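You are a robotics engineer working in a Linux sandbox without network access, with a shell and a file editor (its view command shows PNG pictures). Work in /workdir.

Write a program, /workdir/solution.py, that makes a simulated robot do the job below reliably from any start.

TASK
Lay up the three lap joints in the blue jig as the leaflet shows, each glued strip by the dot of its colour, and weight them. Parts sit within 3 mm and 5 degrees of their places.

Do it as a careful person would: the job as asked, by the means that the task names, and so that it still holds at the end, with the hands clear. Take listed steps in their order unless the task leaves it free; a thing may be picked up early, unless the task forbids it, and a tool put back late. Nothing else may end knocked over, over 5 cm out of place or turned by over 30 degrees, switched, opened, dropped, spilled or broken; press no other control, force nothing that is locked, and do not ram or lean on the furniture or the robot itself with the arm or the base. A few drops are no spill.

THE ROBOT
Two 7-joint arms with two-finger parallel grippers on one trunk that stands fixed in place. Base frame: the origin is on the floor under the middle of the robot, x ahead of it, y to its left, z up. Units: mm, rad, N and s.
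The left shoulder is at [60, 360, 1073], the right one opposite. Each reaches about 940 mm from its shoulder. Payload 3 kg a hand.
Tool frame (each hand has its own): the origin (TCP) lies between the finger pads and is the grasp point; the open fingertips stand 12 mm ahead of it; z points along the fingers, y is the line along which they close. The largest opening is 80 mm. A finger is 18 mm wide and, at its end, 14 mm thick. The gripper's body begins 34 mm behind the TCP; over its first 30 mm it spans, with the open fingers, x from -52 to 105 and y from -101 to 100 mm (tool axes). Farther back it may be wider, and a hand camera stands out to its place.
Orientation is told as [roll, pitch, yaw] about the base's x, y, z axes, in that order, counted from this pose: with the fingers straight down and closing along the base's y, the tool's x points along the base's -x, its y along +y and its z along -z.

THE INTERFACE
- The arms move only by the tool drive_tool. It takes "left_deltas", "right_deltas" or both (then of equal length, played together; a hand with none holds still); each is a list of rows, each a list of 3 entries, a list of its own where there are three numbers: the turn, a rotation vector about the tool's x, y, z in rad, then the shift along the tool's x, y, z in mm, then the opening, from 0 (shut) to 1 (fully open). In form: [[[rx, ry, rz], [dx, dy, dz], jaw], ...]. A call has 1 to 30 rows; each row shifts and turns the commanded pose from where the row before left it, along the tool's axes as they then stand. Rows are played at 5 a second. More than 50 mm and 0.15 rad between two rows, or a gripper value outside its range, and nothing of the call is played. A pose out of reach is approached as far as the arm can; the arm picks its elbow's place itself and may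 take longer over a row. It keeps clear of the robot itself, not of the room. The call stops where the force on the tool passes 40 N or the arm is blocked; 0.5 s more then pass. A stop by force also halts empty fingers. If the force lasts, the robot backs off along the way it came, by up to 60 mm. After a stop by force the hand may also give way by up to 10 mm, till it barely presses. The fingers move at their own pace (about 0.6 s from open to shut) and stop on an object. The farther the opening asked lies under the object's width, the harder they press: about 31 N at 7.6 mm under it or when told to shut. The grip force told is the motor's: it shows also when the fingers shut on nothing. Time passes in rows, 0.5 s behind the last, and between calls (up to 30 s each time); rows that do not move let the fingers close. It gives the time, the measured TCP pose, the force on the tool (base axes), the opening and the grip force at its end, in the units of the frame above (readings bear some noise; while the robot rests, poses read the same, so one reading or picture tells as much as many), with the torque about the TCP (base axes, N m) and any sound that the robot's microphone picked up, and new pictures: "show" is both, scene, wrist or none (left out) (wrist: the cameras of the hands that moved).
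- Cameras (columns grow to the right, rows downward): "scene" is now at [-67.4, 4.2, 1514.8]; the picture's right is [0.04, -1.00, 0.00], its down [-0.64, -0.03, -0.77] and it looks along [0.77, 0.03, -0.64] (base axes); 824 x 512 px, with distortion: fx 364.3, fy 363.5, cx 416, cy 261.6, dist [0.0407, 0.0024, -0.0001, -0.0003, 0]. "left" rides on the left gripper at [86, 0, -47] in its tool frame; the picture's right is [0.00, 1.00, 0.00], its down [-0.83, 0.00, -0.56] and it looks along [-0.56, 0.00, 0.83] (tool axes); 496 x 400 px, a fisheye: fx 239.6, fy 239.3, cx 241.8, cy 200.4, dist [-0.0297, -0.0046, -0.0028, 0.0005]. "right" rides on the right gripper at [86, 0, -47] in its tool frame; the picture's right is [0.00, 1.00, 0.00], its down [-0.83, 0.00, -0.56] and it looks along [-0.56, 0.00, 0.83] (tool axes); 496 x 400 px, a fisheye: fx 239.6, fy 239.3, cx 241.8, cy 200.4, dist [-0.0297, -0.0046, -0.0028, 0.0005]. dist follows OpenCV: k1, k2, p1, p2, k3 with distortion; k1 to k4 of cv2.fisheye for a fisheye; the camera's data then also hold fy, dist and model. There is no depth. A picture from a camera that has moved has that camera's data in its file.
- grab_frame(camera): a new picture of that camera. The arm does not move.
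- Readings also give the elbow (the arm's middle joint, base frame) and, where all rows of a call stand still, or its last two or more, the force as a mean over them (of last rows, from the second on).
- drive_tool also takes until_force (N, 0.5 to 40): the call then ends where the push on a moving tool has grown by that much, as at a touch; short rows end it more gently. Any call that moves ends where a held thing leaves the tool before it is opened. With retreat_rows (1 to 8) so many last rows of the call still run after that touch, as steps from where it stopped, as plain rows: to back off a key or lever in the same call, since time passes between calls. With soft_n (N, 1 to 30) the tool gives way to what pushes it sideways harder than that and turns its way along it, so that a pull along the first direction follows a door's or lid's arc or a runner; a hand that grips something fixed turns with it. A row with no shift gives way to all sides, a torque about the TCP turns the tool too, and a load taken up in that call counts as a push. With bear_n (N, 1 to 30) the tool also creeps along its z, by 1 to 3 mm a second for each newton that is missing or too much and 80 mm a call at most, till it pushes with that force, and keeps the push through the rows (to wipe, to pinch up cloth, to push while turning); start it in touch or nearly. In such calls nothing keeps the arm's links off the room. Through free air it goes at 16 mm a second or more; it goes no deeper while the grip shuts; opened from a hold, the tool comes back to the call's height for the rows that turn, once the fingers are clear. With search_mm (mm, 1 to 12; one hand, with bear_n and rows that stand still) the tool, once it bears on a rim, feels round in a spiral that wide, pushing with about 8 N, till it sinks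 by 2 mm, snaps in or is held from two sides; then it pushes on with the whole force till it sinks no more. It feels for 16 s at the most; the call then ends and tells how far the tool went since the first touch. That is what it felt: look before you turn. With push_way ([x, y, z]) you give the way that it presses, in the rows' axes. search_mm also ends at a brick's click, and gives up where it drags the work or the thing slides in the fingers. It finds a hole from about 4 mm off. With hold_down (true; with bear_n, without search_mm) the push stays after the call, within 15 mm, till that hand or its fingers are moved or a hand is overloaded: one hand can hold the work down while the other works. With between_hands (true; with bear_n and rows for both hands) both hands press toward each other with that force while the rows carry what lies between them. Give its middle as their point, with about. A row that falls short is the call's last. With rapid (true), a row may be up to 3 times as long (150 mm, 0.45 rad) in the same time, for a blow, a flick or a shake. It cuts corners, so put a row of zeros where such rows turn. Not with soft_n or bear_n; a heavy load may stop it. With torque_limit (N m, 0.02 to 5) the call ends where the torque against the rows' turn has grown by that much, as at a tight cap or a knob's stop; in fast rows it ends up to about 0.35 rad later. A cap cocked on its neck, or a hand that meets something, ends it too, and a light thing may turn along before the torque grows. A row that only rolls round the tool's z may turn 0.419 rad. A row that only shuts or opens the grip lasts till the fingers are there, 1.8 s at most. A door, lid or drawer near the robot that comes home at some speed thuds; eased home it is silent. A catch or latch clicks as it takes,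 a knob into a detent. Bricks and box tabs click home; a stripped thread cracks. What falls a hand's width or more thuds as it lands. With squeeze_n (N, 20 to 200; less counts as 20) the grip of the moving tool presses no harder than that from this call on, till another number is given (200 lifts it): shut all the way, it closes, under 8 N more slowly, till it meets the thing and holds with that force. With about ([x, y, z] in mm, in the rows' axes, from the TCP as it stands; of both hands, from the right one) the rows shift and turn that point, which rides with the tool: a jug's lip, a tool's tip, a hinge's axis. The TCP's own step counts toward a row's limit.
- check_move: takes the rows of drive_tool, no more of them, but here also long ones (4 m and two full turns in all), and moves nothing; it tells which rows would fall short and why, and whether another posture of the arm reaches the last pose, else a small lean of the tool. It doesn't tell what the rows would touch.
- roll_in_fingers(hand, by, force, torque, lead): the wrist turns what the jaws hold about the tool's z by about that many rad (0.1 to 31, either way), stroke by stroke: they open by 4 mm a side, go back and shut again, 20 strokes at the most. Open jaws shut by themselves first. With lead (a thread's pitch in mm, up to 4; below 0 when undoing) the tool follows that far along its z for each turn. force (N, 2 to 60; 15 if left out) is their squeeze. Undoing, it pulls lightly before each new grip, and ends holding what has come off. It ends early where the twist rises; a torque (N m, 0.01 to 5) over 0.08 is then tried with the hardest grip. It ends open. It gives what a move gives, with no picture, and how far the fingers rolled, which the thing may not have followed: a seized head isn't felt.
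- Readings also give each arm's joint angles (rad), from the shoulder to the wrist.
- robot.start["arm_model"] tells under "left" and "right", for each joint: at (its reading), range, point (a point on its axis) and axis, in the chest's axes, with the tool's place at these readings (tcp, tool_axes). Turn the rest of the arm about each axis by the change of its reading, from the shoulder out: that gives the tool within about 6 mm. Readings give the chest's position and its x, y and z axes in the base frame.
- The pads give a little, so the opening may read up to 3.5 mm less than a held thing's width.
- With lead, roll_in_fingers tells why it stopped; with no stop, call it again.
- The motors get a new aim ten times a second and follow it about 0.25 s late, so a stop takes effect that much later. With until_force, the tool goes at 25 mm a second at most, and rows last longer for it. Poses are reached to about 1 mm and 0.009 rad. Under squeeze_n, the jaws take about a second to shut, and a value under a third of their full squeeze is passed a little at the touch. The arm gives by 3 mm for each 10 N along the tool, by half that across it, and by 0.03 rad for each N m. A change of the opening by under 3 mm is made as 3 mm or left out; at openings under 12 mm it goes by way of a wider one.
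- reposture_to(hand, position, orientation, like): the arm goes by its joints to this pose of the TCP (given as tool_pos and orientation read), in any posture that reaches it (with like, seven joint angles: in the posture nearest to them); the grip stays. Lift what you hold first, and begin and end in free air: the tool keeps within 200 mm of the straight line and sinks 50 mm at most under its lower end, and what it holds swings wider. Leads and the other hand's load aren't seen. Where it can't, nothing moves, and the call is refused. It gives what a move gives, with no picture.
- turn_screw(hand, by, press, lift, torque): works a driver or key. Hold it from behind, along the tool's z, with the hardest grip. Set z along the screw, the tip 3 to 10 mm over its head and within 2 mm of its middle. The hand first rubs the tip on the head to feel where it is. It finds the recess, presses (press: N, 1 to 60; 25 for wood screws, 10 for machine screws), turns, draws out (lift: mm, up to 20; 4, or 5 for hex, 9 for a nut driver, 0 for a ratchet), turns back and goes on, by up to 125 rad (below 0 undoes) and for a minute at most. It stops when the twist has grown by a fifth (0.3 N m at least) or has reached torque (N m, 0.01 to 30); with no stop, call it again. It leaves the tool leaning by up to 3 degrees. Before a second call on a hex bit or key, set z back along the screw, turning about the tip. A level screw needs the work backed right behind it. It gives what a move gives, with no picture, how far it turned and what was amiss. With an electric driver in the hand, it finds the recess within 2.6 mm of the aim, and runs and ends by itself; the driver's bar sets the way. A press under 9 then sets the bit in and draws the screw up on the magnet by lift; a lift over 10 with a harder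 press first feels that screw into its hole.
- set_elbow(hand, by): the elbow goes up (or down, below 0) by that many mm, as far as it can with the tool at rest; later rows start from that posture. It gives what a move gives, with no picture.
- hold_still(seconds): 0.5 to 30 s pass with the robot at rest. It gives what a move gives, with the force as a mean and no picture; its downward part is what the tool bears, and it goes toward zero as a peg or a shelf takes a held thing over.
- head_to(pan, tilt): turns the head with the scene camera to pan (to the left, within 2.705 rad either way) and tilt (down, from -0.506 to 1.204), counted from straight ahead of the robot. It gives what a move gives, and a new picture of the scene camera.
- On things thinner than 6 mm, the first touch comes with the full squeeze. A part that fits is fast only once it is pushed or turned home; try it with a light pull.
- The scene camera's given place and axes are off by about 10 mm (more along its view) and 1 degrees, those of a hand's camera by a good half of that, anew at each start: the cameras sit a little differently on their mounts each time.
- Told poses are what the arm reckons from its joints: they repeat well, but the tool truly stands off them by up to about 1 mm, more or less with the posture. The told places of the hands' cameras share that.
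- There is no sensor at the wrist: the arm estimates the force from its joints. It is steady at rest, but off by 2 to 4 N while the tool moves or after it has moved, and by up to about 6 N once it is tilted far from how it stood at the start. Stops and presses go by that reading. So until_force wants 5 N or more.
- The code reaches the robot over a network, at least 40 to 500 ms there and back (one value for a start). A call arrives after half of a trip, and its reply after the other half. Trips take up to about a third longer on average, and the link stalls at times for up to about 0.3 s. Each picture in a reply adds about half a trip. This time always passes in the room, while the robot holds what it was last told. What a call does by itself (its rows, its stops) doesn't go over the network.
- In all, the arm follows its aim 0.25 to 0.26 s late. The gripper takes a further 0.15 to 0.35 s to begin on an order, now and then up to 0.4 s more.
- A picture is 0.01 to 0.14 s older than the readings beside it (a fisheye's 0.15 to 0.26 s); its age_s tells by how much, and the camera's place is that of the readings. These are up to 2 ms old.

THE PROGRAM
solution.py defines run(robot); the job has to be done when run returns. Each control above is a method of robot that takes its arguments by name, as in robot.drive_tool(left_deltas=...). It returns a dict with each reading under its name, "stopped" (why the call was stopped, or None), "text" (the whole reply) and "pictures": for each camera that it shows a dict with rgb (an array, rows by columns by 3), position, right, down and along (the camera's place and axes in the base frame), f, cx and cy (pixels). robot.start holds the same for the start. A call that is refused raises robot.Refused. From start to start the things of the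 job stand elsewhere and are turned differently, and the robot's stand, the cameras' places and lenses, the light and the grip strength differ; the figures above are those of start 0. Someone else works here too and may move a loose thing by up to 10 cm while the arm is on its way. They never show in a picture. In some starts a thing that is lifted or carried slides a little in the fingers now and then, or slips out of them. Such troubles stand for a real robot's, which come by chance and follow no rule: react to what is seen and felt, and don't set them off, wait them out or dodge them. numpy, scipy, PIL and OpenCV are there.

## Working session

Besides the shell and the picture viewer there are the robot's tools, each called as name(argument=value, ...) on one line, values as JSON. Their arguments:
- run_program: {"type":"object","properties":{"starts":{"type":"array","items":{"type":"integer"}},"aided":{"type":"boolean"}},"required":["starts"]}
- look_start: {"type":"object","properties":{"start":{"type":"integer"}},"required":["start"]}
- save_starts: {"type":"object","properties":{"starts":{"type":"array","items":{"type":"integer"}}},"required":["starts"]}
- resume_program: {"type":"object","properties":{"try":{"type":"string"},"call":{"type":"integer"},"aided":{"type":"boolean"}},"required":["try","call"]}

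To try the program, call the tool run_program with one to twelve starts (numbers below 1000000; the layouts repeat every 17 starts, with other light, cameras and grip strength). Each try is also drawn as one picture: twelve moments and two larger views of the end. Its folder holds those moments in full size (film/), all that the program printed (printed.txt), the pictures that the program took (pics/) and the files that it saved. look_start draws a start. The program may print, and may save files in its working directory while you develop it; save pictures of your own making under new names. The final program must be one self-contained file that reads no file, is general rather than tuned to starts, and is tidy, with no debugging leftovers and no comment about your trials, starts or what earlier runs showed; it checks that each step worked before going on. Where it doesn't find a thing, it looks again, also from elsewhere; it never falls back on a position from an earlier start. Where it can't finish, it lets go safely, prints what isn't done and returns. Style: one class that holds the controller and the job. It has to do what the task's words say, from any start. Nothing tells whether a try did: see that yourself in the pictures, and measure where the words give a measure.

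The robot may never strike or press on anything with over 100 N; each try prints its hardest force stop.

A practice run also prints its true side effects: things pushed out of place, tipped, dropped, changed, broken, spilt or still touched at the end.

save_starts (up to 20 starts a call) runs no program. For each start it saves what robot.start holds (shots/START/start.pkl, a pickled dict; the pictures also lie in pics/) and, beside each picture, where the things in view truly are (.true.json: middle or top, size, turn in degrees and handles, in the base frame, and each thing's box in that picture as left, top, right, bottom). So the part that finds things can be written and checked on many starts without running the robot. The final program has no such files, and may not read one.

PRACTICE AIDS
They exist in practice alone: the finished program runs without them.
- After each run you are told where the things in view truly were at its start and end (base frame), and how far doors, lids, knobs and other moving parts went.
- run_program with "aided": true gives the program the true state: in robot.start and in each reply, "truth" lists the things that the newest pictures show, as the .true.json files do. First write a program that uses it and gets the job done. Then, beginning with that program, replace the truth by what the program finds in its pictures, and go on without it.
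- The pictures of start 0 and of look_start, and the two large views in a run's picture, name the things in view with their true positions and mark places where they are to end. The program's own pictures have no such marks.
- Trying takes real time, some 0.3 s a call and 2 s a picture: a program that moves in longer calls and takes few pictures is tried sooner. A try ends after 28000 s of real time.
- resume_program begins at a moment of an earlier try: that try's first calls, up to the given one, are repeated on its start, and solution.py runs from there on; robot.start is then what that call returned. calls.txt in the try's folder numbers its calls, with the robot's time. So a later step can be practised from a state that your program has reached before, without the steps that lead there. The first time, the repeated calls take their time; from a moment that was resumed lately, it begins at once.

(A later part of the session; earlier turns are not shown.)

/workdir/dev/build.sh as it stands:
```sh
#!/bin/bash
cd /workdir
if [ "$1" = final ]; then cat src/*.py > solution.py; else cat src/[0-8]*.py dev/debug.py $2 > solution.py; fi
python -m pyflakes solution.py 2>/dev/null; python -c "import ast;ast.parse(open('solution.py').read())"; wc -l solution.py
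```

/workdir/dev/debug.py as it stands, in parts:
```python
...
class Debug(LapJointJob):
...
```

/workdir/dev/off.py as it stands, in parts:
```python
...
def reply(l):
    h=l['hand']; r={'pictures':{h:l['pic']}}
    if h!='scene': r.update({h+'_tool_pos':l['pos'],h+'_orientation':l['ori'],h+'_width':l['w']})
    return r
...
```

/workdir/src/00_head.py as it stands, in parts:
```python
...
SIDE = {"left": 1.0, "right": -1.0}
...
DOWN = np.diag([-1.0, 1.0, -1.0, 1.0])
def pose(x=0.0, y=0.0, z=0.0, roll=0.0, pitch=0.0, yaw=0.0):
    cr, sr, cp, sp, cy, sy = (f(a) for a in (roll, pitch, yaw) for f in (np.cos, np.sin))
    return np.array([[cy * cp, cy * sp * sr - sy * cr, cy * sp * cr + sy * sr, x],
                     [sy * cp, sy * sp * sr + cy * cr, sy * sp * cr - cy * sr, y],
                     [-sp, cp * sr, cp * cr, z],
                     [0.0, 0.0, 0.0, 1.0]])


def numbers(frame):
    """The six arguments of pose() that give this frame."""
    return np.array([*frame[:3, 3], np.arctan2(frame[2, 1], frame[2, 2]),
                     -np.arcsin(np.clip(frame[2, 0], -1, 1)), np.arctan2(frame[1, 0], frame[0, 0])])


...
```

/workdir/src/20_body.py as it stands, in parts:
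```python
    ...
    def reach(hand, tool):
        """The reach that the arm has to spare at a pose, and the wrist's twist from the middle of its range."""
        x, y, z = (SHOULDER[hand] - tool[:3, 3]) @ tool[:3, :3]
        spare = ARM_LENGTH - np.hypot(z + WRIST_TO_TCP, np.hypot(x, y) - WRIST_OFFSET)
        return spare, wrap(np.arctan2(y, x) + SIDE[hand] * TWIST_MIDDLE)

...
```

```bash
cd /workdir && cut -c1-190 runs/008_start7/printed.txt | head -120
```

```text
   t2.3 l [429.80 480.50 1129.50 | -0.2 -0.1 -0.1] miss [-0.2  0.5 -0.5 -4.  -2.  -2. ] F [0.9, 0.7, 0.3] w 79.9 sp 320  
   t5.9 r [431.20 -478.60 1129.80 | 0.0 0.1 0.0] miss [ 1.2  1.4 -0.2  0.   2.   0. ] F [0.2, 0.3, 0.4] w 79.9 sp 318  
   t12.2 r [694.20 -4.80 1000.30 | 0.0 0.1 29.1] miss [ 0.6 -0.   0.3  0.   2.  -3. ] F [0.6, 0.8, 0.0] w 79.9 sp 66  
    v1 match [708.07 -3.76 850.41 | 0.0 0.5 -90.2] 0.97
   t18.5 r [708.50 -3.30 964.50 | -0.2 17.1 121.1] miss [ 0.4  0.5 -0.5 -3.  -2.   2. ] F [-0.2, 0.1, 1.3] w 79.9 sp 62  
    v2 match [713.75 -1.81 851.84 | -0.5 0.2 -90.3] 0.92
   t24.6 r [635.60 -45.40 959.70 | 0.3 -23.1 28.8] miss [ 0.4  0.4 -0.3  5.  -3.  -8. ] F [1.1, 1.3, 0.3] w 79.9 sp 224  
    v3 match [709.54 -2.94 849.85 | -0.0 0.5 -90.1] 0.91
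   t30.0 r [695.70 11.40 973.70 | 0.1 0.1 -45.5] miss [ 0.3  0.1 -1.3  2.   2.  -5. ] F [-0.3, -0.6, -0.2] w 79.9 sp 63  
    v4 match [705.41 -0.16 850.43 | 0.3 0.1 -90.3] 0.98
  calibrated [709.21 -0.09 854.12 | 0.0 -0.0 -89.8] res 0.15 [2.86 5.17 -1.40 | 0.3 -0.0 -0.6]
   t34.1 r [689.10 -289.80 998.60 | 0.3 6.1 0.3] miss [-0.1  0.3 -1.5  5.   6.   5. ] F [-0.9, 0.8, -0.2] w 79.9 sp 135  
   t37.6 r [623.30 -315.90 979.20 | 0.2 -17.1 17.2] miss [ 0.1  0.8 -0.9  4.   1.   0. ] F [1.8, 1.6, 0.1] w 79.9 sp 290  
  detect [ 709.21 -290.09] 5.3s
      disc None False [690.65 -234.79 847.92 | 0.0 0.0 0.1] sup 1.00 10.5
      disc None False [686.20 -290.08 848.26 | 0.0 0.0 0.1] sup 1.00 10.5
      disc None False [681.83 -345.34 848.08 | 0.0 0.0 -0.1] sup 1.00 10.5
      weight None False [747.99 -350.52 905.77 | 0.0 0.0 0.3] sup 0.93 30.0
      weight None False [756.92 -240.02 905.51 | 0.0 0.0 -0.0] sup 0.93 30.0
      weight None False [752.08 -295.38 905.83 | 0.0 0.0 -0.3] sup 0.93 30.0
      bar None False [625.78 -285.41 855.28 | 0.0 0.0 85.4] sup 0.88 18.0
   t46.8 r [430.70 -479.60 1128.10 | 0.5 -0.1 -0.1] miss [ 0.7  0.4 -1.9  9.  -2.  -2. ] F [0.8, 0.5, -0.3] w 79.9 sp 320  
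   t50.6 l [691.90 10.00 1000.40 | 0.0 0.3 -28.8] miss [0.2 0.4 0.3 0.  5.  3.4] F [0.2, 1.6, 0.3] w 79.9 sp 70  
    v7 match [703.21 3.34 853.05 | -0.2 0.5 -89.6] 0.97
   t56.1 l [703.10 2.70 964.40 | 0.1 17.0 -120.7] miss [-0.1 -0.6 -0.7  2.  -3.  -0.6] F [0.1, 0.8, 0.2] w 79.9 sp 65  
    v8 match [712.11 6.77 855.25 | 0.6 0.1 -89.6] 0.97
   t62.3 l [634.00 50.20 960.80 | -0.4 -23.1 -28.6] miss [ 0.6 -0.2  0.7 -7.  -3.   7.4] F [-0.4, 0.5, -0.2] w 79.9 sp 227  
    v9 match [703.95 2.75 850.80 | -0.2 0.4 -89.5] 0.95
   t67.7 l [690.20 -11.90 975.90 | 0.0 -0.1 45.7] miss [ 0.3 -0.4  0.8  0.  -2.   4.4] F [-1.5, 0.2, 0.2] w 79.9 sp 66  
    v10 match [705.67 -4.97 853.19 | -0.6 0.1 -89.5] 0.94
  calibrated [709.60 0.62 854.28 | 0.0 -0.0 -89.8] res 0.25 [2.61 4.54 2.85 | -0.5 -0.5 -0.0]
   t71.9 l [689.50 291.00 999.90 | -0.3 5.9 0.0] miss [-0.1  0.4 -0.4 -5.   3.   0. ] F [-0.3, -0.2, 0.7] w 79.9 sp 135  
   t75.3 l [624.20 264.10 980.20 | -0.2 -17.1 17.4] miss [ 0.6  0.1 -0.1 -3.   1.   4. ] F [1.5, 0.4, -1.0] w 79.9 sp 278  
  detect [709.6  290.62] 5.5s
      strip silver False [781.03 352.27 849.39 | 0.0 0.0 -97.6] sup 1.00 10.0
      strip orange False [708.95 241.07 848.05 | 0.0 0.0 -97.5] sup 1.00 10.0
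      strip silver True [765.50 233.42 849.02 | 0.0 0.0 82.6] sup 0.99 10.0
      strip green False [651.68 248.89 848.05 | 0.0 0.0 -97.6] sup 0.98 10.0
      strip orange True [667.19 367.89 848.37 | 0.0 0.0 82.6] sup 0.91 10.0
      strip green True [724.54 360.10 848.64 | 0.0 0.0 82.3] sup 0.89 10.0
== LAY glued green strip
  TAKE left cost 2.9 grip [14.00 0.00 4.20 | 0.0 -0.0 180.0] spins 0 0 part [724.54 360.10 848.64 | 0.0 0.0 82.3]
   t87.3 l [726.40 373.20 930.30 | -0.1 -0.3 -97.6] miss [-0.  -0.8 -0.1 -2.  -5.   1.5] F [-0.3, 0.4, -0.5] w 34.0 sp 137  
    v13 fit strip [725.25 359.63 848.72 | -0.0 0.1 82.3] d [-0.37 0.24 0.09 | -0.0 0.1 -0.1] sup 1.00 [1. 1. 1. 1. 1.]
   t91.6 l [726.90 373.60 874.80 | -0.1 -0.3 -97.5] miss [-0.2  0.1 -0.1 -2.  -5.   4.8] F [0.3, -0.1, -0.5] w 34.0 sp 140  
    v14 fit strip [725.03 359.08 848.16 | -0.0 0.1 82.4] d [-0.57 0.15 -0.56 | -0.0 0.1 0.1] sup 0.58 [1.  0.8 0.1 0.  1. ]
  TAKE FAILED
   t96.9 l [704.30 360.20 999.60 | -0.2 5.6 0.3] miss [-0.2  0.1 -0.7 -4.  -2.   5. ] F [0.3, 1.4, -0.9] w 79.9 sp 125  
   t100.4 l [638.70 333.20 980.20 | -0.4 -17.3 17.6] miss [ 0.1 -0.3 -0.1 -7.  -2.   7. ] F [1.0, 0.5, -1.3] w 79.9 sp 275  
  detect [724.54 360.1 ] 5.6s
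      strip orange True [667.45 367.48 848.11 | 0.0 0.0 82.5] sup 1.00 10.0
      strip orange False [709.15 241.12 848.06 | 0.0 0.0 -97.4] sup 1.00 10.0
      strip silver True [765.40 233.55 849.38 | 0.0 0.0 82.8] sup 0.99 10.0
      strip green True [724.81 359.88 848.27 | 0.0 0.0 82.6] sup 0.99 10.0
      strip silver False [781.51 352.41 848.88 | 0.0 0.0 -97.6] sup 0.98 10.0
      strip green False [651.66 248.58 848.23 | 0.0 0.0 -97.5] sup 0.90 10.0
  TAKE left cost 2.9 grip [14.00 0.00 4.20 | 0.0 -0.0 180.0] spins 0 0 part [724.81 359.88 848.27 | 0.0 0.0 82.6]
   t112.5 l [726.60 373.60 930.50 | 0.0 -0.0 -97.3] miss [-0.  -0.2  0.1  0.   0.   1.6] F [-0.1, 1.5, 0.4] w 34.0 sp 137  
    v17 fit strip [725.14 359.54 848.33 | -0.0 0.1 82.3] d [-0.29 -0.37 0.06 | -0.0 0.1 -0.4] sup 1.00 [1. 1. 1. 1. 1.]
   t116.8 l [727.20 373.40 874.00 | 0.0 -0.0 -97.6] miss [ 0.2 -0.  -0.5  0.   0.   1.8] F [-0.7, 0.8, 0.1] w 34.0 sp 140  
    v18 fit strip [725.20 359.00 847.91 | -0.0 0.1 82.4] d [-0.53 -0.13 -0.42 | -0.0 0.1 0.1] sup 0.57 [1.  0.9 0.  0.  1. ]
  TAKE FAILED
   t122.1 l [705.00 360.20 999.90 | -0.2 5.7 0.1] miss [ 0.2  0.3 -0.4 -4.   0.   2. ] F [-0.7, 0.5, -0.5] w 79.5 sp 124  
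   t125.6 l [638.50 332.70 980.30 | 0.2 -17.3 17.3] miss [-0.3 -0.6  0.   4.  -2.   2. ] F [0.7, 0.3, -0.8] w 79.5 sp 275  
  detect [724.81 359.88] 5.3s
      strip silver True [765.46 233.41 849.54 | 0.0 0.0 82.8] sup 1.00 10.0
      strip orange True [667.46 367.42 847.98 | 0.0 0.0 82.5] sup 1.00 10.0
      strip orange False [709.34 240.89 847.76 | 0.0 0.0 -97.4] sup 1.00 10.0
      strip silver False [781.51 352.33 849.05 | 0.0 0.0 -97.6] sup 0.99 10.0
      strip green True [724.89 359.84 848.13 | 0.0 0.0 82.5] sup 0.99 10.0
      strip green False [651.74 248.33 847.88 | 0.0 0.0 -97.5] sup 0.92 10.0
  TAKE left cost 2.9 grip [14.00 0.00 4.20 | 0.0 -0.0 180.0] spins 0 0 part [724.89 359.84 848.13 | 0.0 0.0 82.5]
   t137.4 l [726.70 373.60 930.30 | -0.1 -0.2 -97.2] miss [-0.  -0.1 -0.1 -2.  -3.   4.1] F [-0.4, -0.1, -0.8] w 34.0 sp 136  
    v21 fit strip [725.30 359.77 848.24 | -0.0 0.1 82.3] d [-0.02 -0.41 0.12 | -0.0 0.1 -0.2] sup 1.00 [1. 1. 1. 1. 1.]
   t141.7 l [727.40 374.10 874.50 | -0.1 -0.2 -97.6] miss [ 0.2  0.5  0.1 -2.  -3.   1.2] F [1.2, 0.5, -0.7] w 34.0 sp 139  
    v22 fit strip [725.28 359.23 847.90 | -0.0 0.1 82.4] d [-0.54 -0.06 -0.35 | -0.0 0.1 0.1] sup 0.57 [1.  0.9 0.  0.  1. ]
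  TAKE FAILED
   t146.9 l [704.60 359.00 1000.70 | 0.0 5.7 0.5] miss [-0.3 -0.8  0.4  0.  -1.   9. ] F [1.4, 0.4, -1.2] w 79.9 sp 125  
   t150.4 l [638.90 333.80 980.30 | -0.2 -17.3 17.4] miss [-0.   0.6  0.  -4.  -2.   4. ] F [1.9, 0.0, -1.5] w 79.9 sp 275  
  detect [724.89 359.84] 5.3s
      strip orange False [709.76 240.74 847.27 | 0.0 0.0 -97.4] sup 1.00 10.0
      strip silver False [781.77 352.26 848.95 | 0.0 0.0 -97.7] sup 0.99 10.0
      strip orange True [667.85 367.54 847.26 | 0.0 0.0 82.6] sup 0.99 10.0
      strip green True [725.29 359.78 847.67 | 0.0 0.0 82.6] sup 0.99 10.0
      strip silver True [765.74 233.45 849.43 | 0.0 0.0 82.8] sup 0.98 10.0
      strip green False [652.19 248.23 847.12 | 0.0 0.0 -97.4] sup 0.88 10.0
  TAKE left cost 2.9 grip [14.00 0.00 4.20 | 0.0 -0.0 180.0] spins 0 0 part [725.29 359.78 847.67 | 0.0 0.0 82.6]
   t162.5 l [727.60 374.50 930.20 | 0.0 -0.1 -97.4] miss [ 0.5  0.8 -0.2  0.  -1.   0.3] F [0.2, 0.2, -0.4] w 34.4 sp 136  
    v25 fit strip [725.11 359.22 847.98 | -0.0 0.1 82.4] d [-0.58 0.11 0.31 | -0.0 0.1 -0.2] sup 1.00 [1. 1. 1. 1. 1.]
   t166.9 l [727.60 372.90 874.30 | 0.0 -0.1 -97.7] miss [ 0.6 -0.2  0.1  0.  -2.  -0.9] F [0.4, 0.4, 0.4] w 34.4 sp 140  
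    v26 fit strip [725.31 358.98 847.88 | -0.0 0.1 82.4] d [-0.21 -0.23 -0.10 | -0.0 0.1 0.0] sup 0.72 [0.9 0.9 0.8 0.  1. ]
   t169.4 l [726.90 373.90 863.40 | 0.1 -0.1 -97.7] miss [ 0.5  0.7  0.4  2.  -4.  -1.9] F [0.3, 0.2, 0.3] w 34.4 sp 141  
   t171.4 l [727.40 372.50 851.70 | 0.0 -0.1 -97.7] miss [ 0.7  0.4  0.1  2.  -6.  -2.9] F [-0.5, 0.2, -0.2] w 34.4 sp 140  
   t172.9 l [727.40 372.50 851.80 | 0.0 -0.1 -97.2] miss [ 0.7  0.4  0.2  2.  -6.   5.1] F [-0.3, -0.1, -0.1] w 23.7 sp 140  
   t175.1 l [727.80 371.90 891.10 | 0.0 -0.1 -97.2] miss [ 1.1 -0.2 -0.5  2.  -6.   5.1] F [0.8, 0.9, -1.1] w 23.7 sp 139  
  taken
   t178.9 l [760.30 58.10 929.40 | 0.4 -0.2 -89.8] miss [ 0.9 -0.5  1.   7.  -4.   0.1] F [0.6, 1.8, -0.9] w 23.7 sp 44  
      truth glued laminate strip [760.0, 45.0, 925.0] -90.0 1 [923.0, 927.0]
    v27 fit strip [759.94 44.61 925.18 | -0.4 1.6 89.9] d [0.22 0.13 0.42 | -0.1 1.3 -0.3] sup 0.75 [0.9 0.8 0.6 1.  0.4]
    v27 fit jig [709.82 0.35 854.24 | -0.0 -0.0 -89.8] d [0.27 0.22 -0.04 | -0.0 -0.0 -0.0] sup 1.00 15
   t183.0 l [760.90 58.20 879.30 | -0.2 1.3 -89.3] miss [ 1.8  0.1  0.5  2.5 -4.2  3.4] F [-0.1, 0.8, 0.3] w 23.7 sp 41  
      truth glued laminate strip [761.0, 45.0, 875.0] -90.0 1 [872.0, 878.0]
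    v28 fit strip [761.14 44.75 875.84 | 0.1 -0.5 90.6] d [0.34 -0.12 0.33 | -0.0 -0.5 0.2] sup 0.91 [1.  0.8 0.8 1.  1. ]
    v28 fit jig [709.99 0.30 854.33 | -0.1 -0.0 -89.8] d [0.05 0.16 0.09 | -0.1 -0.0 0.0] sup 0.92 17
   t185.3 l [760.30 57.00 875.00 | 0.2 0.9 -89.8] miss [ 2.5 -0.6  0.8  8.  -3.8  0.4] F [0.1, -0.2, 0.2] w 23.7 sp 44  
      truth glued laminate strip [760.0, 44.0, 870.0] -90.0 1 [868.0, 873.0]
    v29 fit strip [760.12 43.56 870.82 | -0.2 -0.0 89.9] d [-0.17 0.02 -0.10 | 0.0 0.1 -0.2] sup 0.97 [0.9 1.  1.  1.  0.9]
    v29 fit jig [710.29 0.23 854.37 | -0.1 -0.0 -89.8] d [0.07 0.30 0.04 | -0.1 -0.0 0.0] sup 0.91 17
      misfit 0.67 [-0.62 -0.01 14.46 | -0.2 -0.0 -0.3]
   t187.5 l [758.80 58.40 875.60 | 0.1 1.0 -89.7] miss [ 1.   0.1  0.9  8.8 -1.  -3.6] F [-0.1, -0.1, -0.4] w 23.7 sp 45  
      truth glued laminate strip [759.0, 45.0, 871.0] -90.0 1 [869.0, 874.0]
    v30 fit strip [759.03 44.59 872.05 | -0.2 -0.1 90.0] d [-0.16 -0.18 0.22 | 0.0 -0.1 -0.0] sup 0.94 [0.8 1.  1.  1.  0.9]
    v30 fit jig [710.16 0.10 854.58 | -0.1 -0.0 -89.8] d [0.13 -0.13 0.21 | -0.1 -0.0 0.0] sup 0.87 17
      misfit 1.25 [0.53 0.95 15.47 | -0.2 -0.1 -0.3]
   t189.8 l [760.90 57.80 875.10 | -0.4 1.0 -89.2] miss [2.3 0.1 0.9 2.6 1.2 0.6] F [-0.8, -0.3, 0.2] w 23.7 sp 41  
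      truth glued laminate strip [761.0, 45.0, 871.0] -90.0 1 [868.0, 873.0]
    v31 fit strip [760.92 44.45 871.40 | 0.4 -0.1 90.5] d [0.36 0.28 -0.04 | -0.0 0.0 0.1] sup 0.93 [1.  1.  1.  1.  0.7]
    v31 fit jig [710.15 0.30 854.44 | -0.0 -0.1 -89.8] d [-0.20 -0.02 -0.14 | -0.0 -0.1 -0.0] sup 0.91 17
      misfit 1.16 [0.20 -0.95 14.97 | 0.4 -0.1 0.3]
   t192.1 l [759.70 57.80 874.50 | 0.1 0.5 -89.3] miss [ 2.   0.3  0.2  5.5 -5.2  3.8] F [-0.4, -0.4, -0.3] w 23.7 sp 45  
```

```bash
cd /workdir && cut -c1-190 runs/008_start7/printed.txt | sed -n '/LAY disc of the green/,/LAY disc of the orange/p' | head -70; ls runs/008_start7 | head -5
```

```text
== LAY disc of the green joint
  TAKE right cost 6.1 grip [0.00 0.00 4.00 | 0.0 -0.0 0.0] spins 36 174 part [681.83 -345.34 848.08 | 0.0 0.0 -0.1]
   t306.5 l [430.40 478.70 1134.80 | 0.4 -0.1 0.0] miss [ 0.4 -1.3  4.8  7.  -2.   0. ] F [1.2, 0.7, -0.4] w 79.9 sp 317  
   t310.1 r [682.10 -343.80 928.60 | 0.2 -0.1 35.9] miss [ 0.3  1.5  0.3  3.  -2.  -1.4] F [-0.1, -0.2, 0.2] w 33.3 sp 181  
    v52 fit disc [682.06 -344.67 848.02 | 0.0 0.0 -0.1] d [0.23 -0.34 -0.06 | 0.0 0.0 0.0] sup 1.00 [1. 1.]
   t314.4 r [682.10 -343.20 873.10 | 0.2 -0.3 35.8] miss [ 0.   1.5 -0.9  4.  -5.  -2.4] F [-0.4, 0.3, 0.9] w 33.3 sp 185  
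    v53 fit disc [681.75 -344.35 848.45 | 0.0 -0.0 -0.1] d [-0.31 -0.67 0.43 | 0.0 -0.0 -0.0] sup 0.99 [1. 1.]
   t316.9 r [681.90 -344.10 863.20 | 0.2 -0.3 35.8] miss [  0.2   1.7  -1.    7.  -10.   -2.8] F [1.9, 0.5, 0.4] w 33.3 sp 186  
   t318.9 r [682.00 -343.70 852.60 | 0.1 0.2 35.8] miss [ 0.4  2.4 -0.8  9.  -6.  -5.1] F [-0.1, -2.1, 1.3] w 33.3 sp 184  
   t320.3 r [682.00 -343.50 852.80 | -0.3 0.5 35.8] miss [ 0.4  2.6 -0.6  2.  -1.  -5.1] F [-0.2, -1.0, 1.3] w 22.6 sp 184  
   t322.6 r [681.30 -344.40 892.40 | -0.3 0.5 35.8] miss [-0.3  1.7 -1.   2.  -1.  -5.1] F [0.6, 0.1, -1.5] w 22.6 sp 184  
  taken
   t326.2 r [761.20 -79.10 929.40 | -0.1 -0.3 83.8] miss [ 0.7  1.7  0.8 -2.  -5.  -6.6] F [0.4, -0.7, -0.7] w 22.6 sp 50  
      truth spacer disc [761.0, -80.0, 924.0] -47.0 1 [922.0, 926.0]
    v54 fit disc [760.50 -79.67 925.65 | 0.4 -1.1 83.8] d [-0.56 0.55 0.15 | 0.5 -0.7 0.0] sup 0.95 [0.9 1. ]
    v54 fit jig [709.18 -0.49 854.42 | 0.1 -0.0 -89.8] d [1.26 -1.04 0.00 | 0.1 -0.0 -0.0] sup 0.99 13
   t330.2 r [759.40 -81.90 879.20 | -0.2 0.6 84.3] miss [-0.   1.2  0.3  4.3 -8.4 -5.5] F [0.7, 0.3, 0.5] w 22.6 sp 54  
      truth spacer disc [760.0, -82.0, 875.0] -47.0 1 [873.0, 876.0]
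    v55 fit disc [758.65 -83.57 876.72 | 0.2 -3.4 84.3] d [-1.73 -0.01 0.66 | -0.1 -3.4 -0.0] sup 0.67 [0.9 0.4]
    v55 fit jig [709.19 -0.65 854.78 | -0.0 0.0 -89.8] d [0.16 0.01 0.37 | -0.0 0.0 -0.0] sup 1.00 13
   t332.5 r [760.70 -79.60 875.20 | -0.6 4.2 84.2] miss [ 0.5  2.   0.9  1.6 -5.3 -4.7] F [0.3, -0.5, 1.2] w 22.6 sp 47  
      truth spacer disc [761.0, -81.0, 870.0] -47.0 4 [867.0, 873.0]
    v56 fit disc [759.78 -82.15 872.25 | -0.1 -0.9 84.2] d [-0.48 -0.08 0.29 | 0.1 -1.1 0.0] sup 0.68 [0.9 0.4]
    v56 fit jig [709.17 -0.69 854.69 | -0.0 0.0 -89.8] d [0.04 -0.02 -0.09 | -0.0 0.0 -0.0] sup 0.97 12
      misfit 0.42 [0.18 -0.35 15.06 | -0.1 -0.9 0.1]
   t334.8 r [759.70 -79.10 875.50 | -0.7 5.0 84.2] miss [-0.2  2.6  1.3 -1.9 -8.3 -4.7] F [0.6, -0.6, 0.2] w 22.6 sp 47  
      truth spacer disc [760.0, -81.0, 870.0] -47.0 5 [867.0, 873.0]
    v57 fit disc [758.78 -83.02 872.61 | -0.1 -0.2 84.2] d [-0.46 0.25 0.02 | 0.1 -0.0 -0.0] sup 0.70 [1.  0.4]
    v57 fit jig [709.11 -0.70 854.72 | -0.1 -0.0 -89.8] d [0.00 -0.06 0.03 | -0.1 -0.0 0.0] sup 0.99 12
      misfit 0.92 [-0.78 0.51 15.39 | -0.1 -0.2 0.0]
   t337.1 r [760.30 -78.80 874.70 | -0.3 5.4 84.2] miss [-0.1  2.2  0.9  3.8 -4.5 -4.7] F [1.5, 0.3, -0.8] w 22.6 sp 44  
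      truth spacer disc [760.0, -81.0, 870.0] -47.0 5 [867.0, 873.0]
    v58 fit disc [759.38 -82.61 872.25 | 0.4 0.2 84.2] d [-0.38 -0.06 0.01 | 0.0 0.0 -0.0] sup 0.68 [0.9 0.4]
    v58 fit jig [709.07 -0.78 854.70 | -0.0 0.0 -89.8] d [0.08 -0.04 -0.02 | -0.0 0.0 -0.0] sup 0.98 12
      misfit 0.24 [-0.22 -0.10 15.06 | 0.4 0.2 -0.0]
   t341.3 r [760.30 -79.20 861.50 | -0.3 5.3 84.2] miss [0. 0. 0. 0. 0. 0.] F [0.6, 0.0, 1.1] w 22.6 sp 45 NOT THERE stopped in row 11 (right hand): the force on the tool changed by as much 
   t342.8 r [760.30 -79.20 861.50 | -0.3 5.3 84.2] miss [0. 0. 0. 0. 0. 0.] F [0.7, 0.1, 0.8] w 33.3 sp 45  
   t344.8 r [760.00 -79.40 901.30 | -0.3 5.3 84.2] miss [-0.3 -0.2 -0.2  0.   0.   0. ] F [0.8, 0.4, -0.5] w 33.3 sp 44  
    v59 fit jig [709.26 -0.67 854.53 | 0.0 0.0 -89.9] d [-0.11 0.19 -0.17 | 0.0 0.0 -0.0] sup 0.95 13
    v59 fit disc [759.67 -80.91 857.03 | 0.3 0.2 84.1] d [1.41 -0.09 0.00 | 0.3 0.2 0.0] sup 0.78 [0.9 0.6]
      misfit 1.40 [1.41 -0.09 0.00 | 0.3 0.2 0.0]
== LAY disc of the orange joint
calls.txt
film
film.png
pics
printed.txt
```

```bash
cd /workdir && cat > dev/mont.py <<'E'
import sys,cv2,numpy as np
run=sys.argv[1]; crop=None; ids=[]; cols=2; sc=1
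for a in sys.argv[2:]:
    if a.startswith('c='): crop=[int(x) for x in a[2:].split(',')]
    elif a.startswith('n='): cols=int(a[2:])
    elif a.startswith('s='): sc=float(a[2:])
    else: ids.append(int(a))
ims=[cv2.imread(f'/workdir/runs/{run}/v{i:03d}.jpg') for i in ids]
if crop: ims=[cv2.putText(i[crop[1]:crop[3],crop[0]:crop[2]].copy(),str(k),(5,20),0,.6,(0,255,255),1) for i,k in zip(ims,ids)]
ims=[cv2.resize(i,None,fx=sc,fy=sc,interpolation=cv2.INTER_CUBIC if sc>1 else cv2.INTER_AREA) for i in ims]
while len(ims)%cols: ims.append(ims[0]*0)
cv2.imwrite('/workdir/dev/a.png',np.vstack([np.hstack(ims[i:i+cols]) for i in range(0,len(ims),cols)]))
E
python dev/mont.py 008_start7 14 29 56 78 53 59 c=250,250,750,700 n=3 s=1.3
```

```text
(no output)
```

View /workdir/dev/a.png

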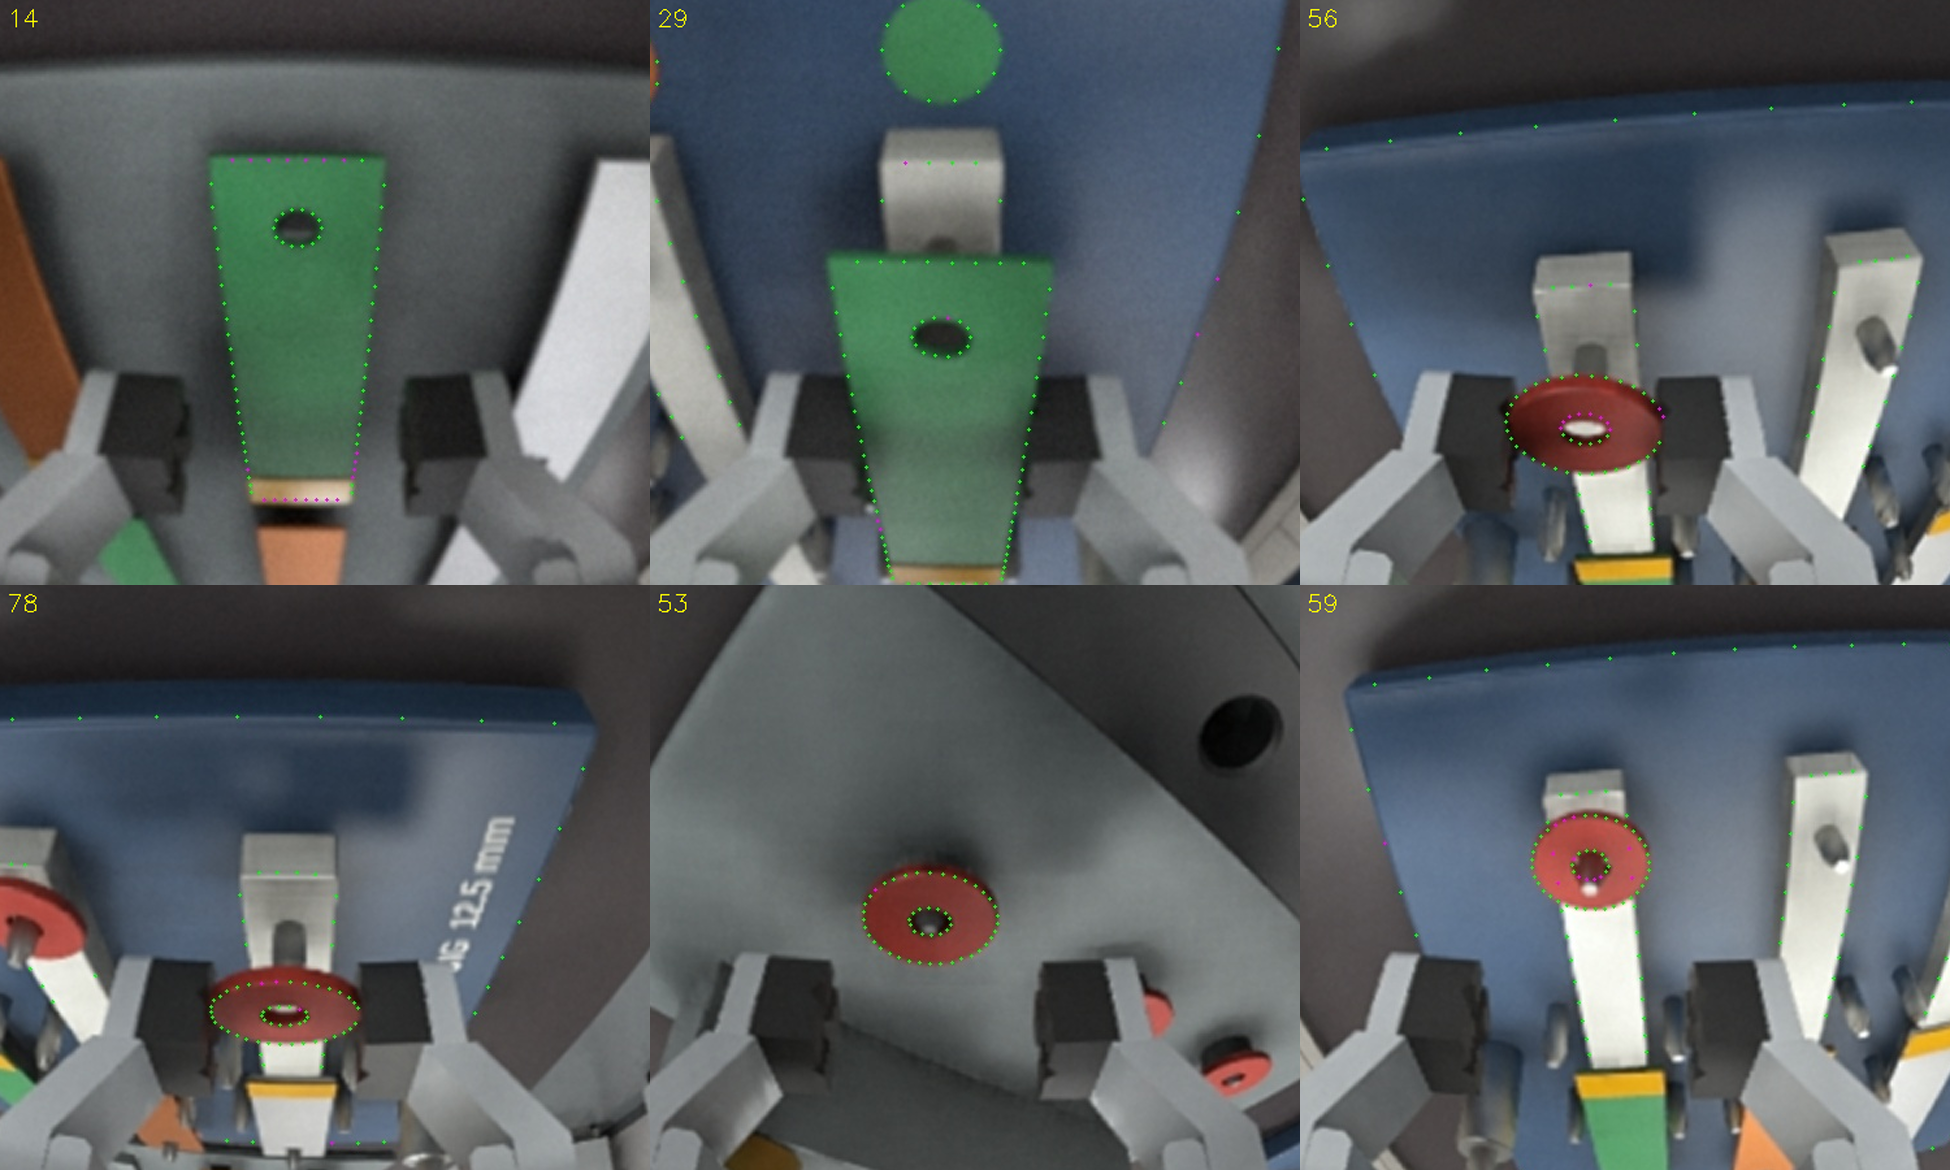

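```bash
cd /workdir && cat > dev/x1.py <<'E'


def run(robot):
    j = Debug(robot)
    import io, contextlib
    def q(f, *a, **k):
        with contextlib.redirect_stdout(io.StringIO()): return f(*a, **k)
    for j.hand in SIDE: q(j.park)
    j.hand = 'left'
    for P in (pose(760, 58, 960, yaw=-np.pi/2), pose(790, -100, 960, 0, -.4, -np.pi/2)):
        q(j.travel, P @ DOWN); base = j.aim['left'].copy(); print('spare', j.reach('left', j.tool))
        def show(tag):
            m = numbers(j.tool @ DOWN) - base; c = j.aim['left'] - base
            print(tag, 'cmd', (c * [1, 1, 1, 1e3, 1e3, 1e3]).round(1), 'got', (m * [1, 1, 1, 1e3, 1e3, 1e3]).round(1), j.reply['left_joint angles'])
        show('0')
        for ax, st in ((0, .4), (1, .4), (2, 1.5), (4, .004)):
            for d in (1, 1, 1, 1, -1, -1, -1, -1, 0):
                w = np.zeros(6); w[ax] = d * st
                q(j.drive, [j.aim['left'] + w]); show(ax)
E
dev/build.sh dev dev/x1.py
```

```text
1065 solution.py
```

run_program(starts=[7], aided=true)

```text
start 7: the program ran to its end; ended at 87 s after 76 calls; force stops 0; side effects: none; picture: runs/009_start7/film.png
truly, at the start (base frame, mm): bonding jig middle [710.0, 0.0, 864.0], turned -90.0 degrees; glued aluminium strip middle [767.0, 233.0, 847.0], turned -98.0 degrees; spacer disc middle [691.0, -235.0, 847.0], turned -95.0 degrees; plain aluminium strip middle [783.0, 351.0, 847.0], turned -98.0 degrees; plunger weight middle [757.0, -241.0, 873.0], turned -95.0 degrees; glued copper strip middle [668.0, 367.0, 847.0], turned -98.0 degrees; spacer disc middle [686.0, -290.0, 847.0], turned -95.0 degrees; plain copper strip middle [709.0, 241.0, 847.0], turned -98.0 degrees; plunger weight middle [752.0, -295.0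, 873.0], turned -95.0 degrees; glued laminate strip middle [725.0, 359.0, 847.0], turned -98.0 degrees; spacer disc middle [682.0, -345.0, 847.0], turned -95.0 degrees; plain laminate strip middle [652.0, 248.0, 847.0], turned -98.0 degrees; plunger weight middle [747.0, -350.0, 873.0], turned -95.0 degrees; guide bar middle [626.0, -285.0, 851.0], turned -95.0 degrees; parts board middle [682.0, -290.0, 853.0], turned -95.0 degrees; parts board middle [711.0, 301.0, 838.0], turned -98.0 degrees
truly, at the end (base frame, mm): bonding jig middle [710.0, 0.0, 864.0], turned -90.0 degrees; glued aluminium strip middle [767.0, 233.0, 847.0], turned -98.0 degrees; spacer disc middle [691.0, -235.0, 847.0], turned -95.0 degrees; plain aluminium strip middle [783.0, 351.0, 847.0], turned -98.0 degrees; plunger weight middle [757.0, -241.0, 873.0], turned -95.0 degrees; glued copper strip middle [668.0, 367.0, 847.0], turned -98.0 degrees; spacer disc middle [686.0, -290.0, 847.0], turned -95.0 degrees; plain copper strip middle [709.0, 241.0, 847.0], turned -98.0 degrees; plunger weight middle [752.0, -295.0, 873.0], turned -95.0 degrees; glued laminate strip middle [725.0, 359.0, 847.0], turned -98.0 degrees; spacer disc middle [682.0, -345.0, 847.0], turned -95.0 degrees; plain laminate strip middle [652.0, 248.0, 847.0], turned -98.0 degrees; plunger weight middle [747.0, -350.0, 873.0], turned -95.0 degrees; guide bar middle [626.0, -285.0, 851.0], turned -95.0 degrees; leaflet middle [970.0, 42.0, 963.0], turned -90.0 degrees; parts board middle [682.0, -290.0, 853.0], turned -95.0 degrees
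94, 1.143, -1.117]
1 cmd [-1.2  0.8  0.   0.   0.   0. ] got [-1.1  1.2  0.7  3.   0.   1.8] [0.374, 1.11, 0.297, 0.709, 0.093, 1.148, -1.115]
1 cmd [-1.2  0.8  0.   0.   0.   0. ] got [-1.2  1.3  0.6  3.   0.   1.8] [0.374, 1.11, 0.297, 0.709, 0.093, 1.148, -1.115]
2 cmd [-1.2  0.8  1.5  0.   0.   0. ] got [-1.2  1.2  2.1  3.   0.   1.8] [0.374, 1.11, 0.297, 0.705, 0.093, 1.152, -1.115]
2 cmd [-1.2  0.8  3.   0.   0.   0. ] got [-1.1  1.1  3.9  3.   0.   1.8] [0.374, 1.11, 0.297, 0.702, 0.093, 1.155, -1.115]
2 cmd [-1.2  0.8  4.5  0.   0.   0. ] got [-1.   1.3  4.9  3.   0.   1.8] [0.374, 1.11, 0.297, 0.698, 0.093, 1.159, -1.114]
2 cmd [-1.2  0.8  6.   0.   0.   0. ] got [-0.9  1.3  6.9  3.   0.   1.8] [0.374, 1.11, 0.297, 0.693, 0.093, 1.162, -1.114]
2 cmd [-1.2  0.8  4.5  0.   0.   0. ] got [-0.9  1.5  5.   3.   0.   1.8] [0.374, 1.11, 0.297, 0.696, 0.093, 1.159, -1.114]
2 cmd [-1.2  0.8  3.   0.   0.   0. ] got [-1.1  1.3  3.8  3.   0.   1.8] [0.374, 1.11, 0.297, 0.7, 0.093, 1.155, -1.115]
2 cmd [-1.2  0.8  1.5  0.   0.   0. ] got [-1.1  1.3  1.9  3.   0.   1.8] [0.374, 1.112, 0.297, 0.703, 0.093, 1.152, -1.115]
2 cmd [-1.2  0.8  0.   0.   0.   0. ] got [-1.2  1.3  0.6  3.   0.   1.8] [0.374, 1.112, 0.297, 0.707, 0.093, 1.15, -1.115]
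2 cmd [-1.2  0.8  0.   0.   0.   0. ] got [-1.2  1.3  0.7  3.   0.   1.8] [0.374, 1.112, 0.297, 0.707, 0.093, 1.148, -1.115]
4 cmd [-1.2  0.8  0.   0.   4.   0. ] got [-1.2  1.3  0.6  3.   0.   1.8] [0.374, 1.112, 0.297, 0.707, 0.093, 1.148, -1.115]
4 cmd [-1.2  0.8  0.   0.   8.   0. ] got [-1.3  0.9  0.7  3.   9.   1.8] [0.379, 1.121, 0.293, 0.684, 0.087, 1.162, -1.112]
4 cmd [-1.2  0.8  0.   0.  12.   0. ] got [-1.2  1.2  0.7  3.   9.   1.8] [0.379, 1.121, 0.293, 0.684, 0.086, 1.164, -1.11]
4 cmd [-1.2  0.8  0.   0.  16.   0. ] got [-1.4  1.   0.6  2.  18.   1.8] [0.386, 1.133, 0.288, 0.66, 0.08, 1.18, -1.107]
4 cmd [-1.2  0.8  0.   0.  12.   0. ] got [-1.2  1.   0.8  4.  18.   1.8] [0.386, 1.133, 0.288, 0.661, 0.08, 1.18, -1.107]
4 cmd [-1.2  0.8  0.   0.   8.   0. ] got [-1.1  1.2  0.9  4.   9.   1.8] [0.379, 1.121, 0.293, 0.686, 0.086, 1.162, -1.11]
4 cmd [-1.2  0.8  0.   0.   4.   0. ] got [-1.2  1.1  0.7  4.   9.   1.8] [0.379, 1.121, 0.293, 0.684, 0.086, 1.164, -1.11]
4 cmd [-1.2  0.8  0.   0.   0.   0. ] got [-1.2  1.4  0.6  4.   0.   1.8] [0.372, 1.112, 0.298, 0.707, 0.093, 1.148, -1.115]
4 cmd [-1.2  0.8  0.   0.   0.   0. ] got [-1.2  1.2  0.7  4.   0.   1.8] [0.374, 1.112, 0.297, 0.707, 0.093, 1.148, -1.115]
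```

```bash
cd /workdir && cut -c1-150 runs/009_start7/printed.txt | head -58
```

```text
spare (np.float64(36.813389939088665), np.float64(-0.3797172116259615))
0 cmd [0. 0. 0. 0. 0. 0.] got [ 0.6  0.8  0.9 -5.   4.  -0.2] [0.332, 0.826, 0.122, 1.11, -0.098, 1.216, -1.121]
0 cmd [0.4 0.  0.  0.  0.  0. ] got [ 0.1  0.8  0.4 -4.   2.   3.8] [0.33, 0.822, 0.122, 1.121, -0.096, 1.21, -1.119]
0 cmd [0.8 0.  0.  0.  0.  0. ] got [ 0.7  0.1  1.  -4.   2.   3.8] [0.332, 0.826, 0.122, 1.112, -0.098, 1.213, -1.119]
0 cmd [1.2 0.  0.  0.  0.  0. ] got [ 0.8  0.3  1.  -4.   2.   3.8] [0.332, 0.826, 0.122, 1.112, -0.098, 1.213, -1.119]
0 cmd [1.6 0.  0.  0.  0.  0. ] got [ 1.9  0.1  0.8 -4.   2.   3.8] [0.332, 0.831, 0.122, 1.103, -0.098, 1.216, -1.121]
0 cmd [1.2 0.  0.  0.  0.  0. ] got [ 1.9  0.1  0.8 -4.   2.   3.8] [0.332, 0.831, 0.122, 1.103, -0.098, 1.216, -1.121]
0 cmd [0.8 0.  0.  0.  0.  0. ] got [ 0.9  0.3  1.1 -4.   2.   3.8] [0.332, 0.826, 0.122, 1.112, -0.098, 1.213, -1.119]
0 cmd [0.4 0.  0.  0.  0.  0. ] got [ 1.   0.3  1.1 -4.   2.   3.8] [0.332, 0.826, 0.122, 1.112, -0.098, 1.213, -1.119]
0 cmd [0. 0. 0. 0. 0. 0.] got [ 0.   0.2  0.4 -4.   2.   3.8] [0.33, 0.822, 0.122, 1.119, -0.098, 1.21, -1.119]
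0 cmd [0. 0. 0. 0. 0. 0.] got [ 0.1  0.2  0.4 -4.   2.   3.8] [0.33, 0.822, 0.122, 1.119, -0.098, 1.21, -1.119]
1 cmd [0.  0.4 0.  0.  0.  0. ] got [ 0.1  0.2  0.4 -4.   2.   3.8] [0.33, 0.822, 0.122, 1.119, -0.098, 1.21, -1.119]
1 cmd [0.  0.8 0.  0.  0.  0. ] got [ 0.2  1.2  0.5 -4.   2.   3.8] [0.33, 0.82, 0.122, 1.122, -0.096, 1.208, -1.121]
1 cmd [0.  1.2 0.  0.  0.  0. ] got [ 0.2  1.2  0.6 -4.   2.   3.8] [0.33, 0.82, 0.122, 1.122, -0.096, 1.208, -1.121]
1 cmd [0.  1.6 0.  0.  0.  0. ] got [ 0.2  1.2  0.6 -4.   2.   3.8] [0.33, 0.82, 0.122, 1.122, -0.096, 1.208, -1.119]
1 cmd [0.  1.2 0.  0.  0.  0. ] got [ 0.2  1.2  0.6 -4.   2.   3.8] [0.33, 0.82, 0.122, 1.122, -0.096, 1.208, -1.119]
1 cmd [0.  0.8 0.  0.  0.  0. ] got [ 0.2  1.2  0.6 -4.   2.   3.8] [0.33, 0.82, 0.122, 1.122, -0.096, 1.208, -1.119]
1 cmd [0.  0.4 0.  0.  0.  0. ] got [ 0.3  0.4  0.7 -4.   2.   3.8] [0.33, 0.822, 0.122, 1.119, -0.098, 1.21, -1.119]
1 cmd [0. 0. 0. 0. 0. 0.] got [ 0.2  0.4  0.5 -4.   2.   3.8] [0.33, 0.822, 0.122, 1.119, -0.098, 1.21, -1.119]
1 cmd [0. 0. 0. 0. 0. 0.] got [ 0.2  0.4  0.5 -4.   2.   3.8] [0.33, 0.822, 0.122, 1.119, -0.098, 1.21, -1.119]
2 cmd [0.  0.  1.5 0.  0.  0. ] got [-0.1  0.2  1.8 -4.   2.   3.8] [0.33, 0.82, 0.122, 1.117, -0.098, 1.211, -1.119]
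2 cmd [0. 0. 3. 0. 0. 0.] got [ 0.1  0.2  4.1 -4.   2.   3.8] [0.33, 0.819, 0.124, 1.115, -0.096, 1.216, -1.119]
2 cmd [0.  0.  4.5 0.  0.  0. ] got [ 0.1  0.2  4.8 -4.   2.   3.8] [0.33, 0.819, 0.124, 1.114, -0.096, 1.218, -1.119]
2 cmd [0. 0. 6. 0. 0. 0.] got [ 0.3  0.3  6.1 -4.   2.   3.8] [0.33, 0.817, 0.124, 1.112, -0.096, 1.22, -1.119]
2 cmd [0.  0.  4.5 0.  0.  0. ] got [ 0.1  0.4  4.9 -4.   2.   3.8] [0.33, 0.819, 0.124, 1.114, -0.096, 1.218, -1.119]
2 cmd [0. 0. 3. 0. 0. 0.] got [ 0.1  0.2  3.6 -4.   2.   3.8] [0.33, 0.82, 0.124, 1.115, -0.098, 1.216, -1.119]
2 cmd [0.  0.  1.5 0.  0.  0. ] got [ 0.2  0.2  2.4 -4.   2.   3.8] [0.33, 0.82, 0.124, 1.117, -0.098, 1.213, -1.119]
2 cmd [0. 0. 0. 0. 0. 0.] got [ 0.   0.4  0.3 -4.   2.   3.8] [0.33, 0.822, 0.124, 1.119, -0.098, 1.21, -1.119]
2 cmd [0. 0. 0. 0. 0. 0.] got [ 0.1  0.3  0.5 -4.   2.   3.8] [0.33, 0.822, 0.124, 1.119, -0.098, 1.21, -1.119]
4 cmd [0. 0. 0. 0. 4. 0.] got [ 0.1  0.3  0.5 -4.   2.   3.8] [0.33, 0.822, 0.124, 1.119, -0.098, 1.21, -1.119]
4 cmd [0. 0. 0. 0. 8. 0.] got [ 0.   0.3  0.5 -4.   2.   3.8] [0.33, 0.822, 0.124, 1.119, -0.098, 1.21, -1.119]
4 cmd [ 0.  0.  0.  0. 12.  0.] got [ 0.2  0.2  0.6 -3.  10.   3.8] [0.335, 0.826, 0.12, 1.112, -0.103, 1.216, -1.115]
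4 cmd [ 0.  0.  0.  0. 16.  0.] got [ 0.   0.2  0.4 -3.  10.   3.8] [0.335, 0.826, 0.12, 1.112, -0.103, 1.216, -1.115]
4 cmd [ 0.  0.  0.  0. 12.  0.] got [ 0.1  0.2  0.5 -3.  10.   3.8] [0.335, 0.826, 0.12, 1.112, -0.103, 1.216, -1.115]
4 cmd [0. 0. 0. 0. 8. 0.] got [ 0.1  0.2  0.5 -3.  10.   3.8] [0.335, 0.826, 0.12, 1.112, -0.103, 1.216, -1.115]
4 cmd [0. 0. 0. 0. 4. 0.] got [-0.1  0.2  0.2 -4.   3.   3.8] [0.33, 0.822, 0.124, 1.119, -0.098, 1.21, -1.119]
4 cmd [0. 0. 0. 0. 0. 0.] got [ 0.1  0.4  0.5 -4.   2.   3.8] [0.33, 0.822, 0.124, 1.119, -0.098, 1.21, -1.119]
4 cmd [0. 0. 0. 0. 0. 0.] got [ 0.   0.4  0.5 -4.   2.   3.8] [0.33, 0.822, 0.124, 1.119, -0.098, 1.21, -1.119]
spare (np.float64(4.061218306108344), np.float64(-0.3041591374405743))
0 cmd [0. 0. 0. 0. 0. 0.] got [-0.6  0.2  0.6  3.   2.   1.8] [0.379, 1.124, 0.295, 0.681, 0.091, 1.161, -1.114]
0 cmd [0.1 0.2 0.  0.  0.  0. ] got [-0.3 -0.   0.7  3.   0.   1.8] [0.379, 1.129, 0.295, 0.672, 0.091, 1.164, -1.114]
0 cmd [0.2 0.4 0.  0.  0.  0. ] got [-0.   1.   0.6  3.   0.   1.8] [0.375, 1.122, 0.297, 0.684, 0.091, 1.159, -1.115]
0 cmd [0.3 0.6 0.  0.  0.  0. ] got [-0.2  0.9  0.5  3.   0.   1.8] [0.377, 1.122, 0.297, 0.684, 0.091, 1.159, -1.115]
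0 cmd [0.4 0.8 0.  0.  0.  0. ] got [0.4 0.8 0.5 3.  0.  1.8] [0.379, 1.136, 0.295, 0.66, 0.091, 1.169, -1.115]
0 cmd [-0.   0.8  0.   0.   0.   0. ] got [0.1 0.8 1.1 3.  0.  1.8] [0.375, 1.122, 0.297, 0.686, 0.091, 1.159, -1.115]
0 cmd [-0.4  0.8  0.   0.   0.   0. ] got [-0.1  0.8  0.7  3.   0.   1.8] [0.377, 1.122, 0.297, 0.684, 0.091, 1.159, -1.115]
0 cmd [-0.8  0.8  0.   0.   0.   0. ] got [-0.1  0.8  0.8  3.   0.   1.8] [0.377, 1.122, 0.297, 0.684, 0.091, 1.159, -1.115]
0 cmd [-1.2  0.8  0.   0.   0.   0. ] got [-1.4  1.   0.8  3.   0.   1.8] [0.374, 1.11, 0.297, 0.707, 0.093, 1.148, -1.115]
0 cmd [-1.2  0.8  0.   0.   0.   0. ] got [-1.4  0.9  0.7  3.   0.   1.8] [0.374, 1.112, 0.297, 0.707, 0.093, 1.148, -1.115]
1 cmd [-1.2  1.2  0.   0.   0.   0. ] got [-1.2  2.2  0.2  3.   0.   1.8] [0.37, 1.105, 0.297, 0.719, 0.093, 1.145, -1.117]
1 cmd [-1.2  1.6  0.   0.   0.   0. ] got [-1.2  1.9  0.7  3.   0.   1.8] [0.37, 1.105, 0.297, 0.717, 0.094, 1.145, -1.117]
1 cmd [-1.2  2.   0.   0.   0.   0. ] got [-1.2  1.9  0.7  3.   0.   1.8] [0.37, 1.105, 0.297, 0.717, 0.094, 1.145, -1.117]
1 cmd [-1.2  2.4  0.   0.   0.   0. ] got [-1.1  2.8  1.   3.   0.   1.8] [0.367, 1.1, 0.298, 0.73, 0.094, 1.14, -1.119]
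1 cmd [-1.2  2.   0.   0.   0.   0. ] got [-1.2  2.8  0.7  3.   0.   1.8] [0.368, 1.1, 0.298, 0.73, 0.094, 1.14, -1.119]
1 cmd [-1.2  1.6  0.   0.   0.   0. ] got [-1.2  2.1  0.3  3.   0.   1.8] [0.37, 1.105, 0.297, 0.719, 0.094, 1.143, -1.117]
1 cmd [-1.2  1.2  0.   0.   0.   0. ] got [-1.2  2.1  0.5  3.   0.   1.8] [0.37, 1.105, 0.297, 0.719, 0.094, 1.143, -1.117]
1 cmd [-1.2  0.8  0.   0.   0.   0. ] got [-1.1  1.2  0.7  3.   0.   1.8] [0.374, 1.11, 0.297, 0.709, 0.093, 1.148, -1.115]
1 cmd [-1.2  0.8  0.   0.   0.   0. ] got [-1.2  1.3  0.6  3.   0.   1.8] [0.374, 1.11, 0.297, 0.709, 0.093, 1.148, -1.115]
```

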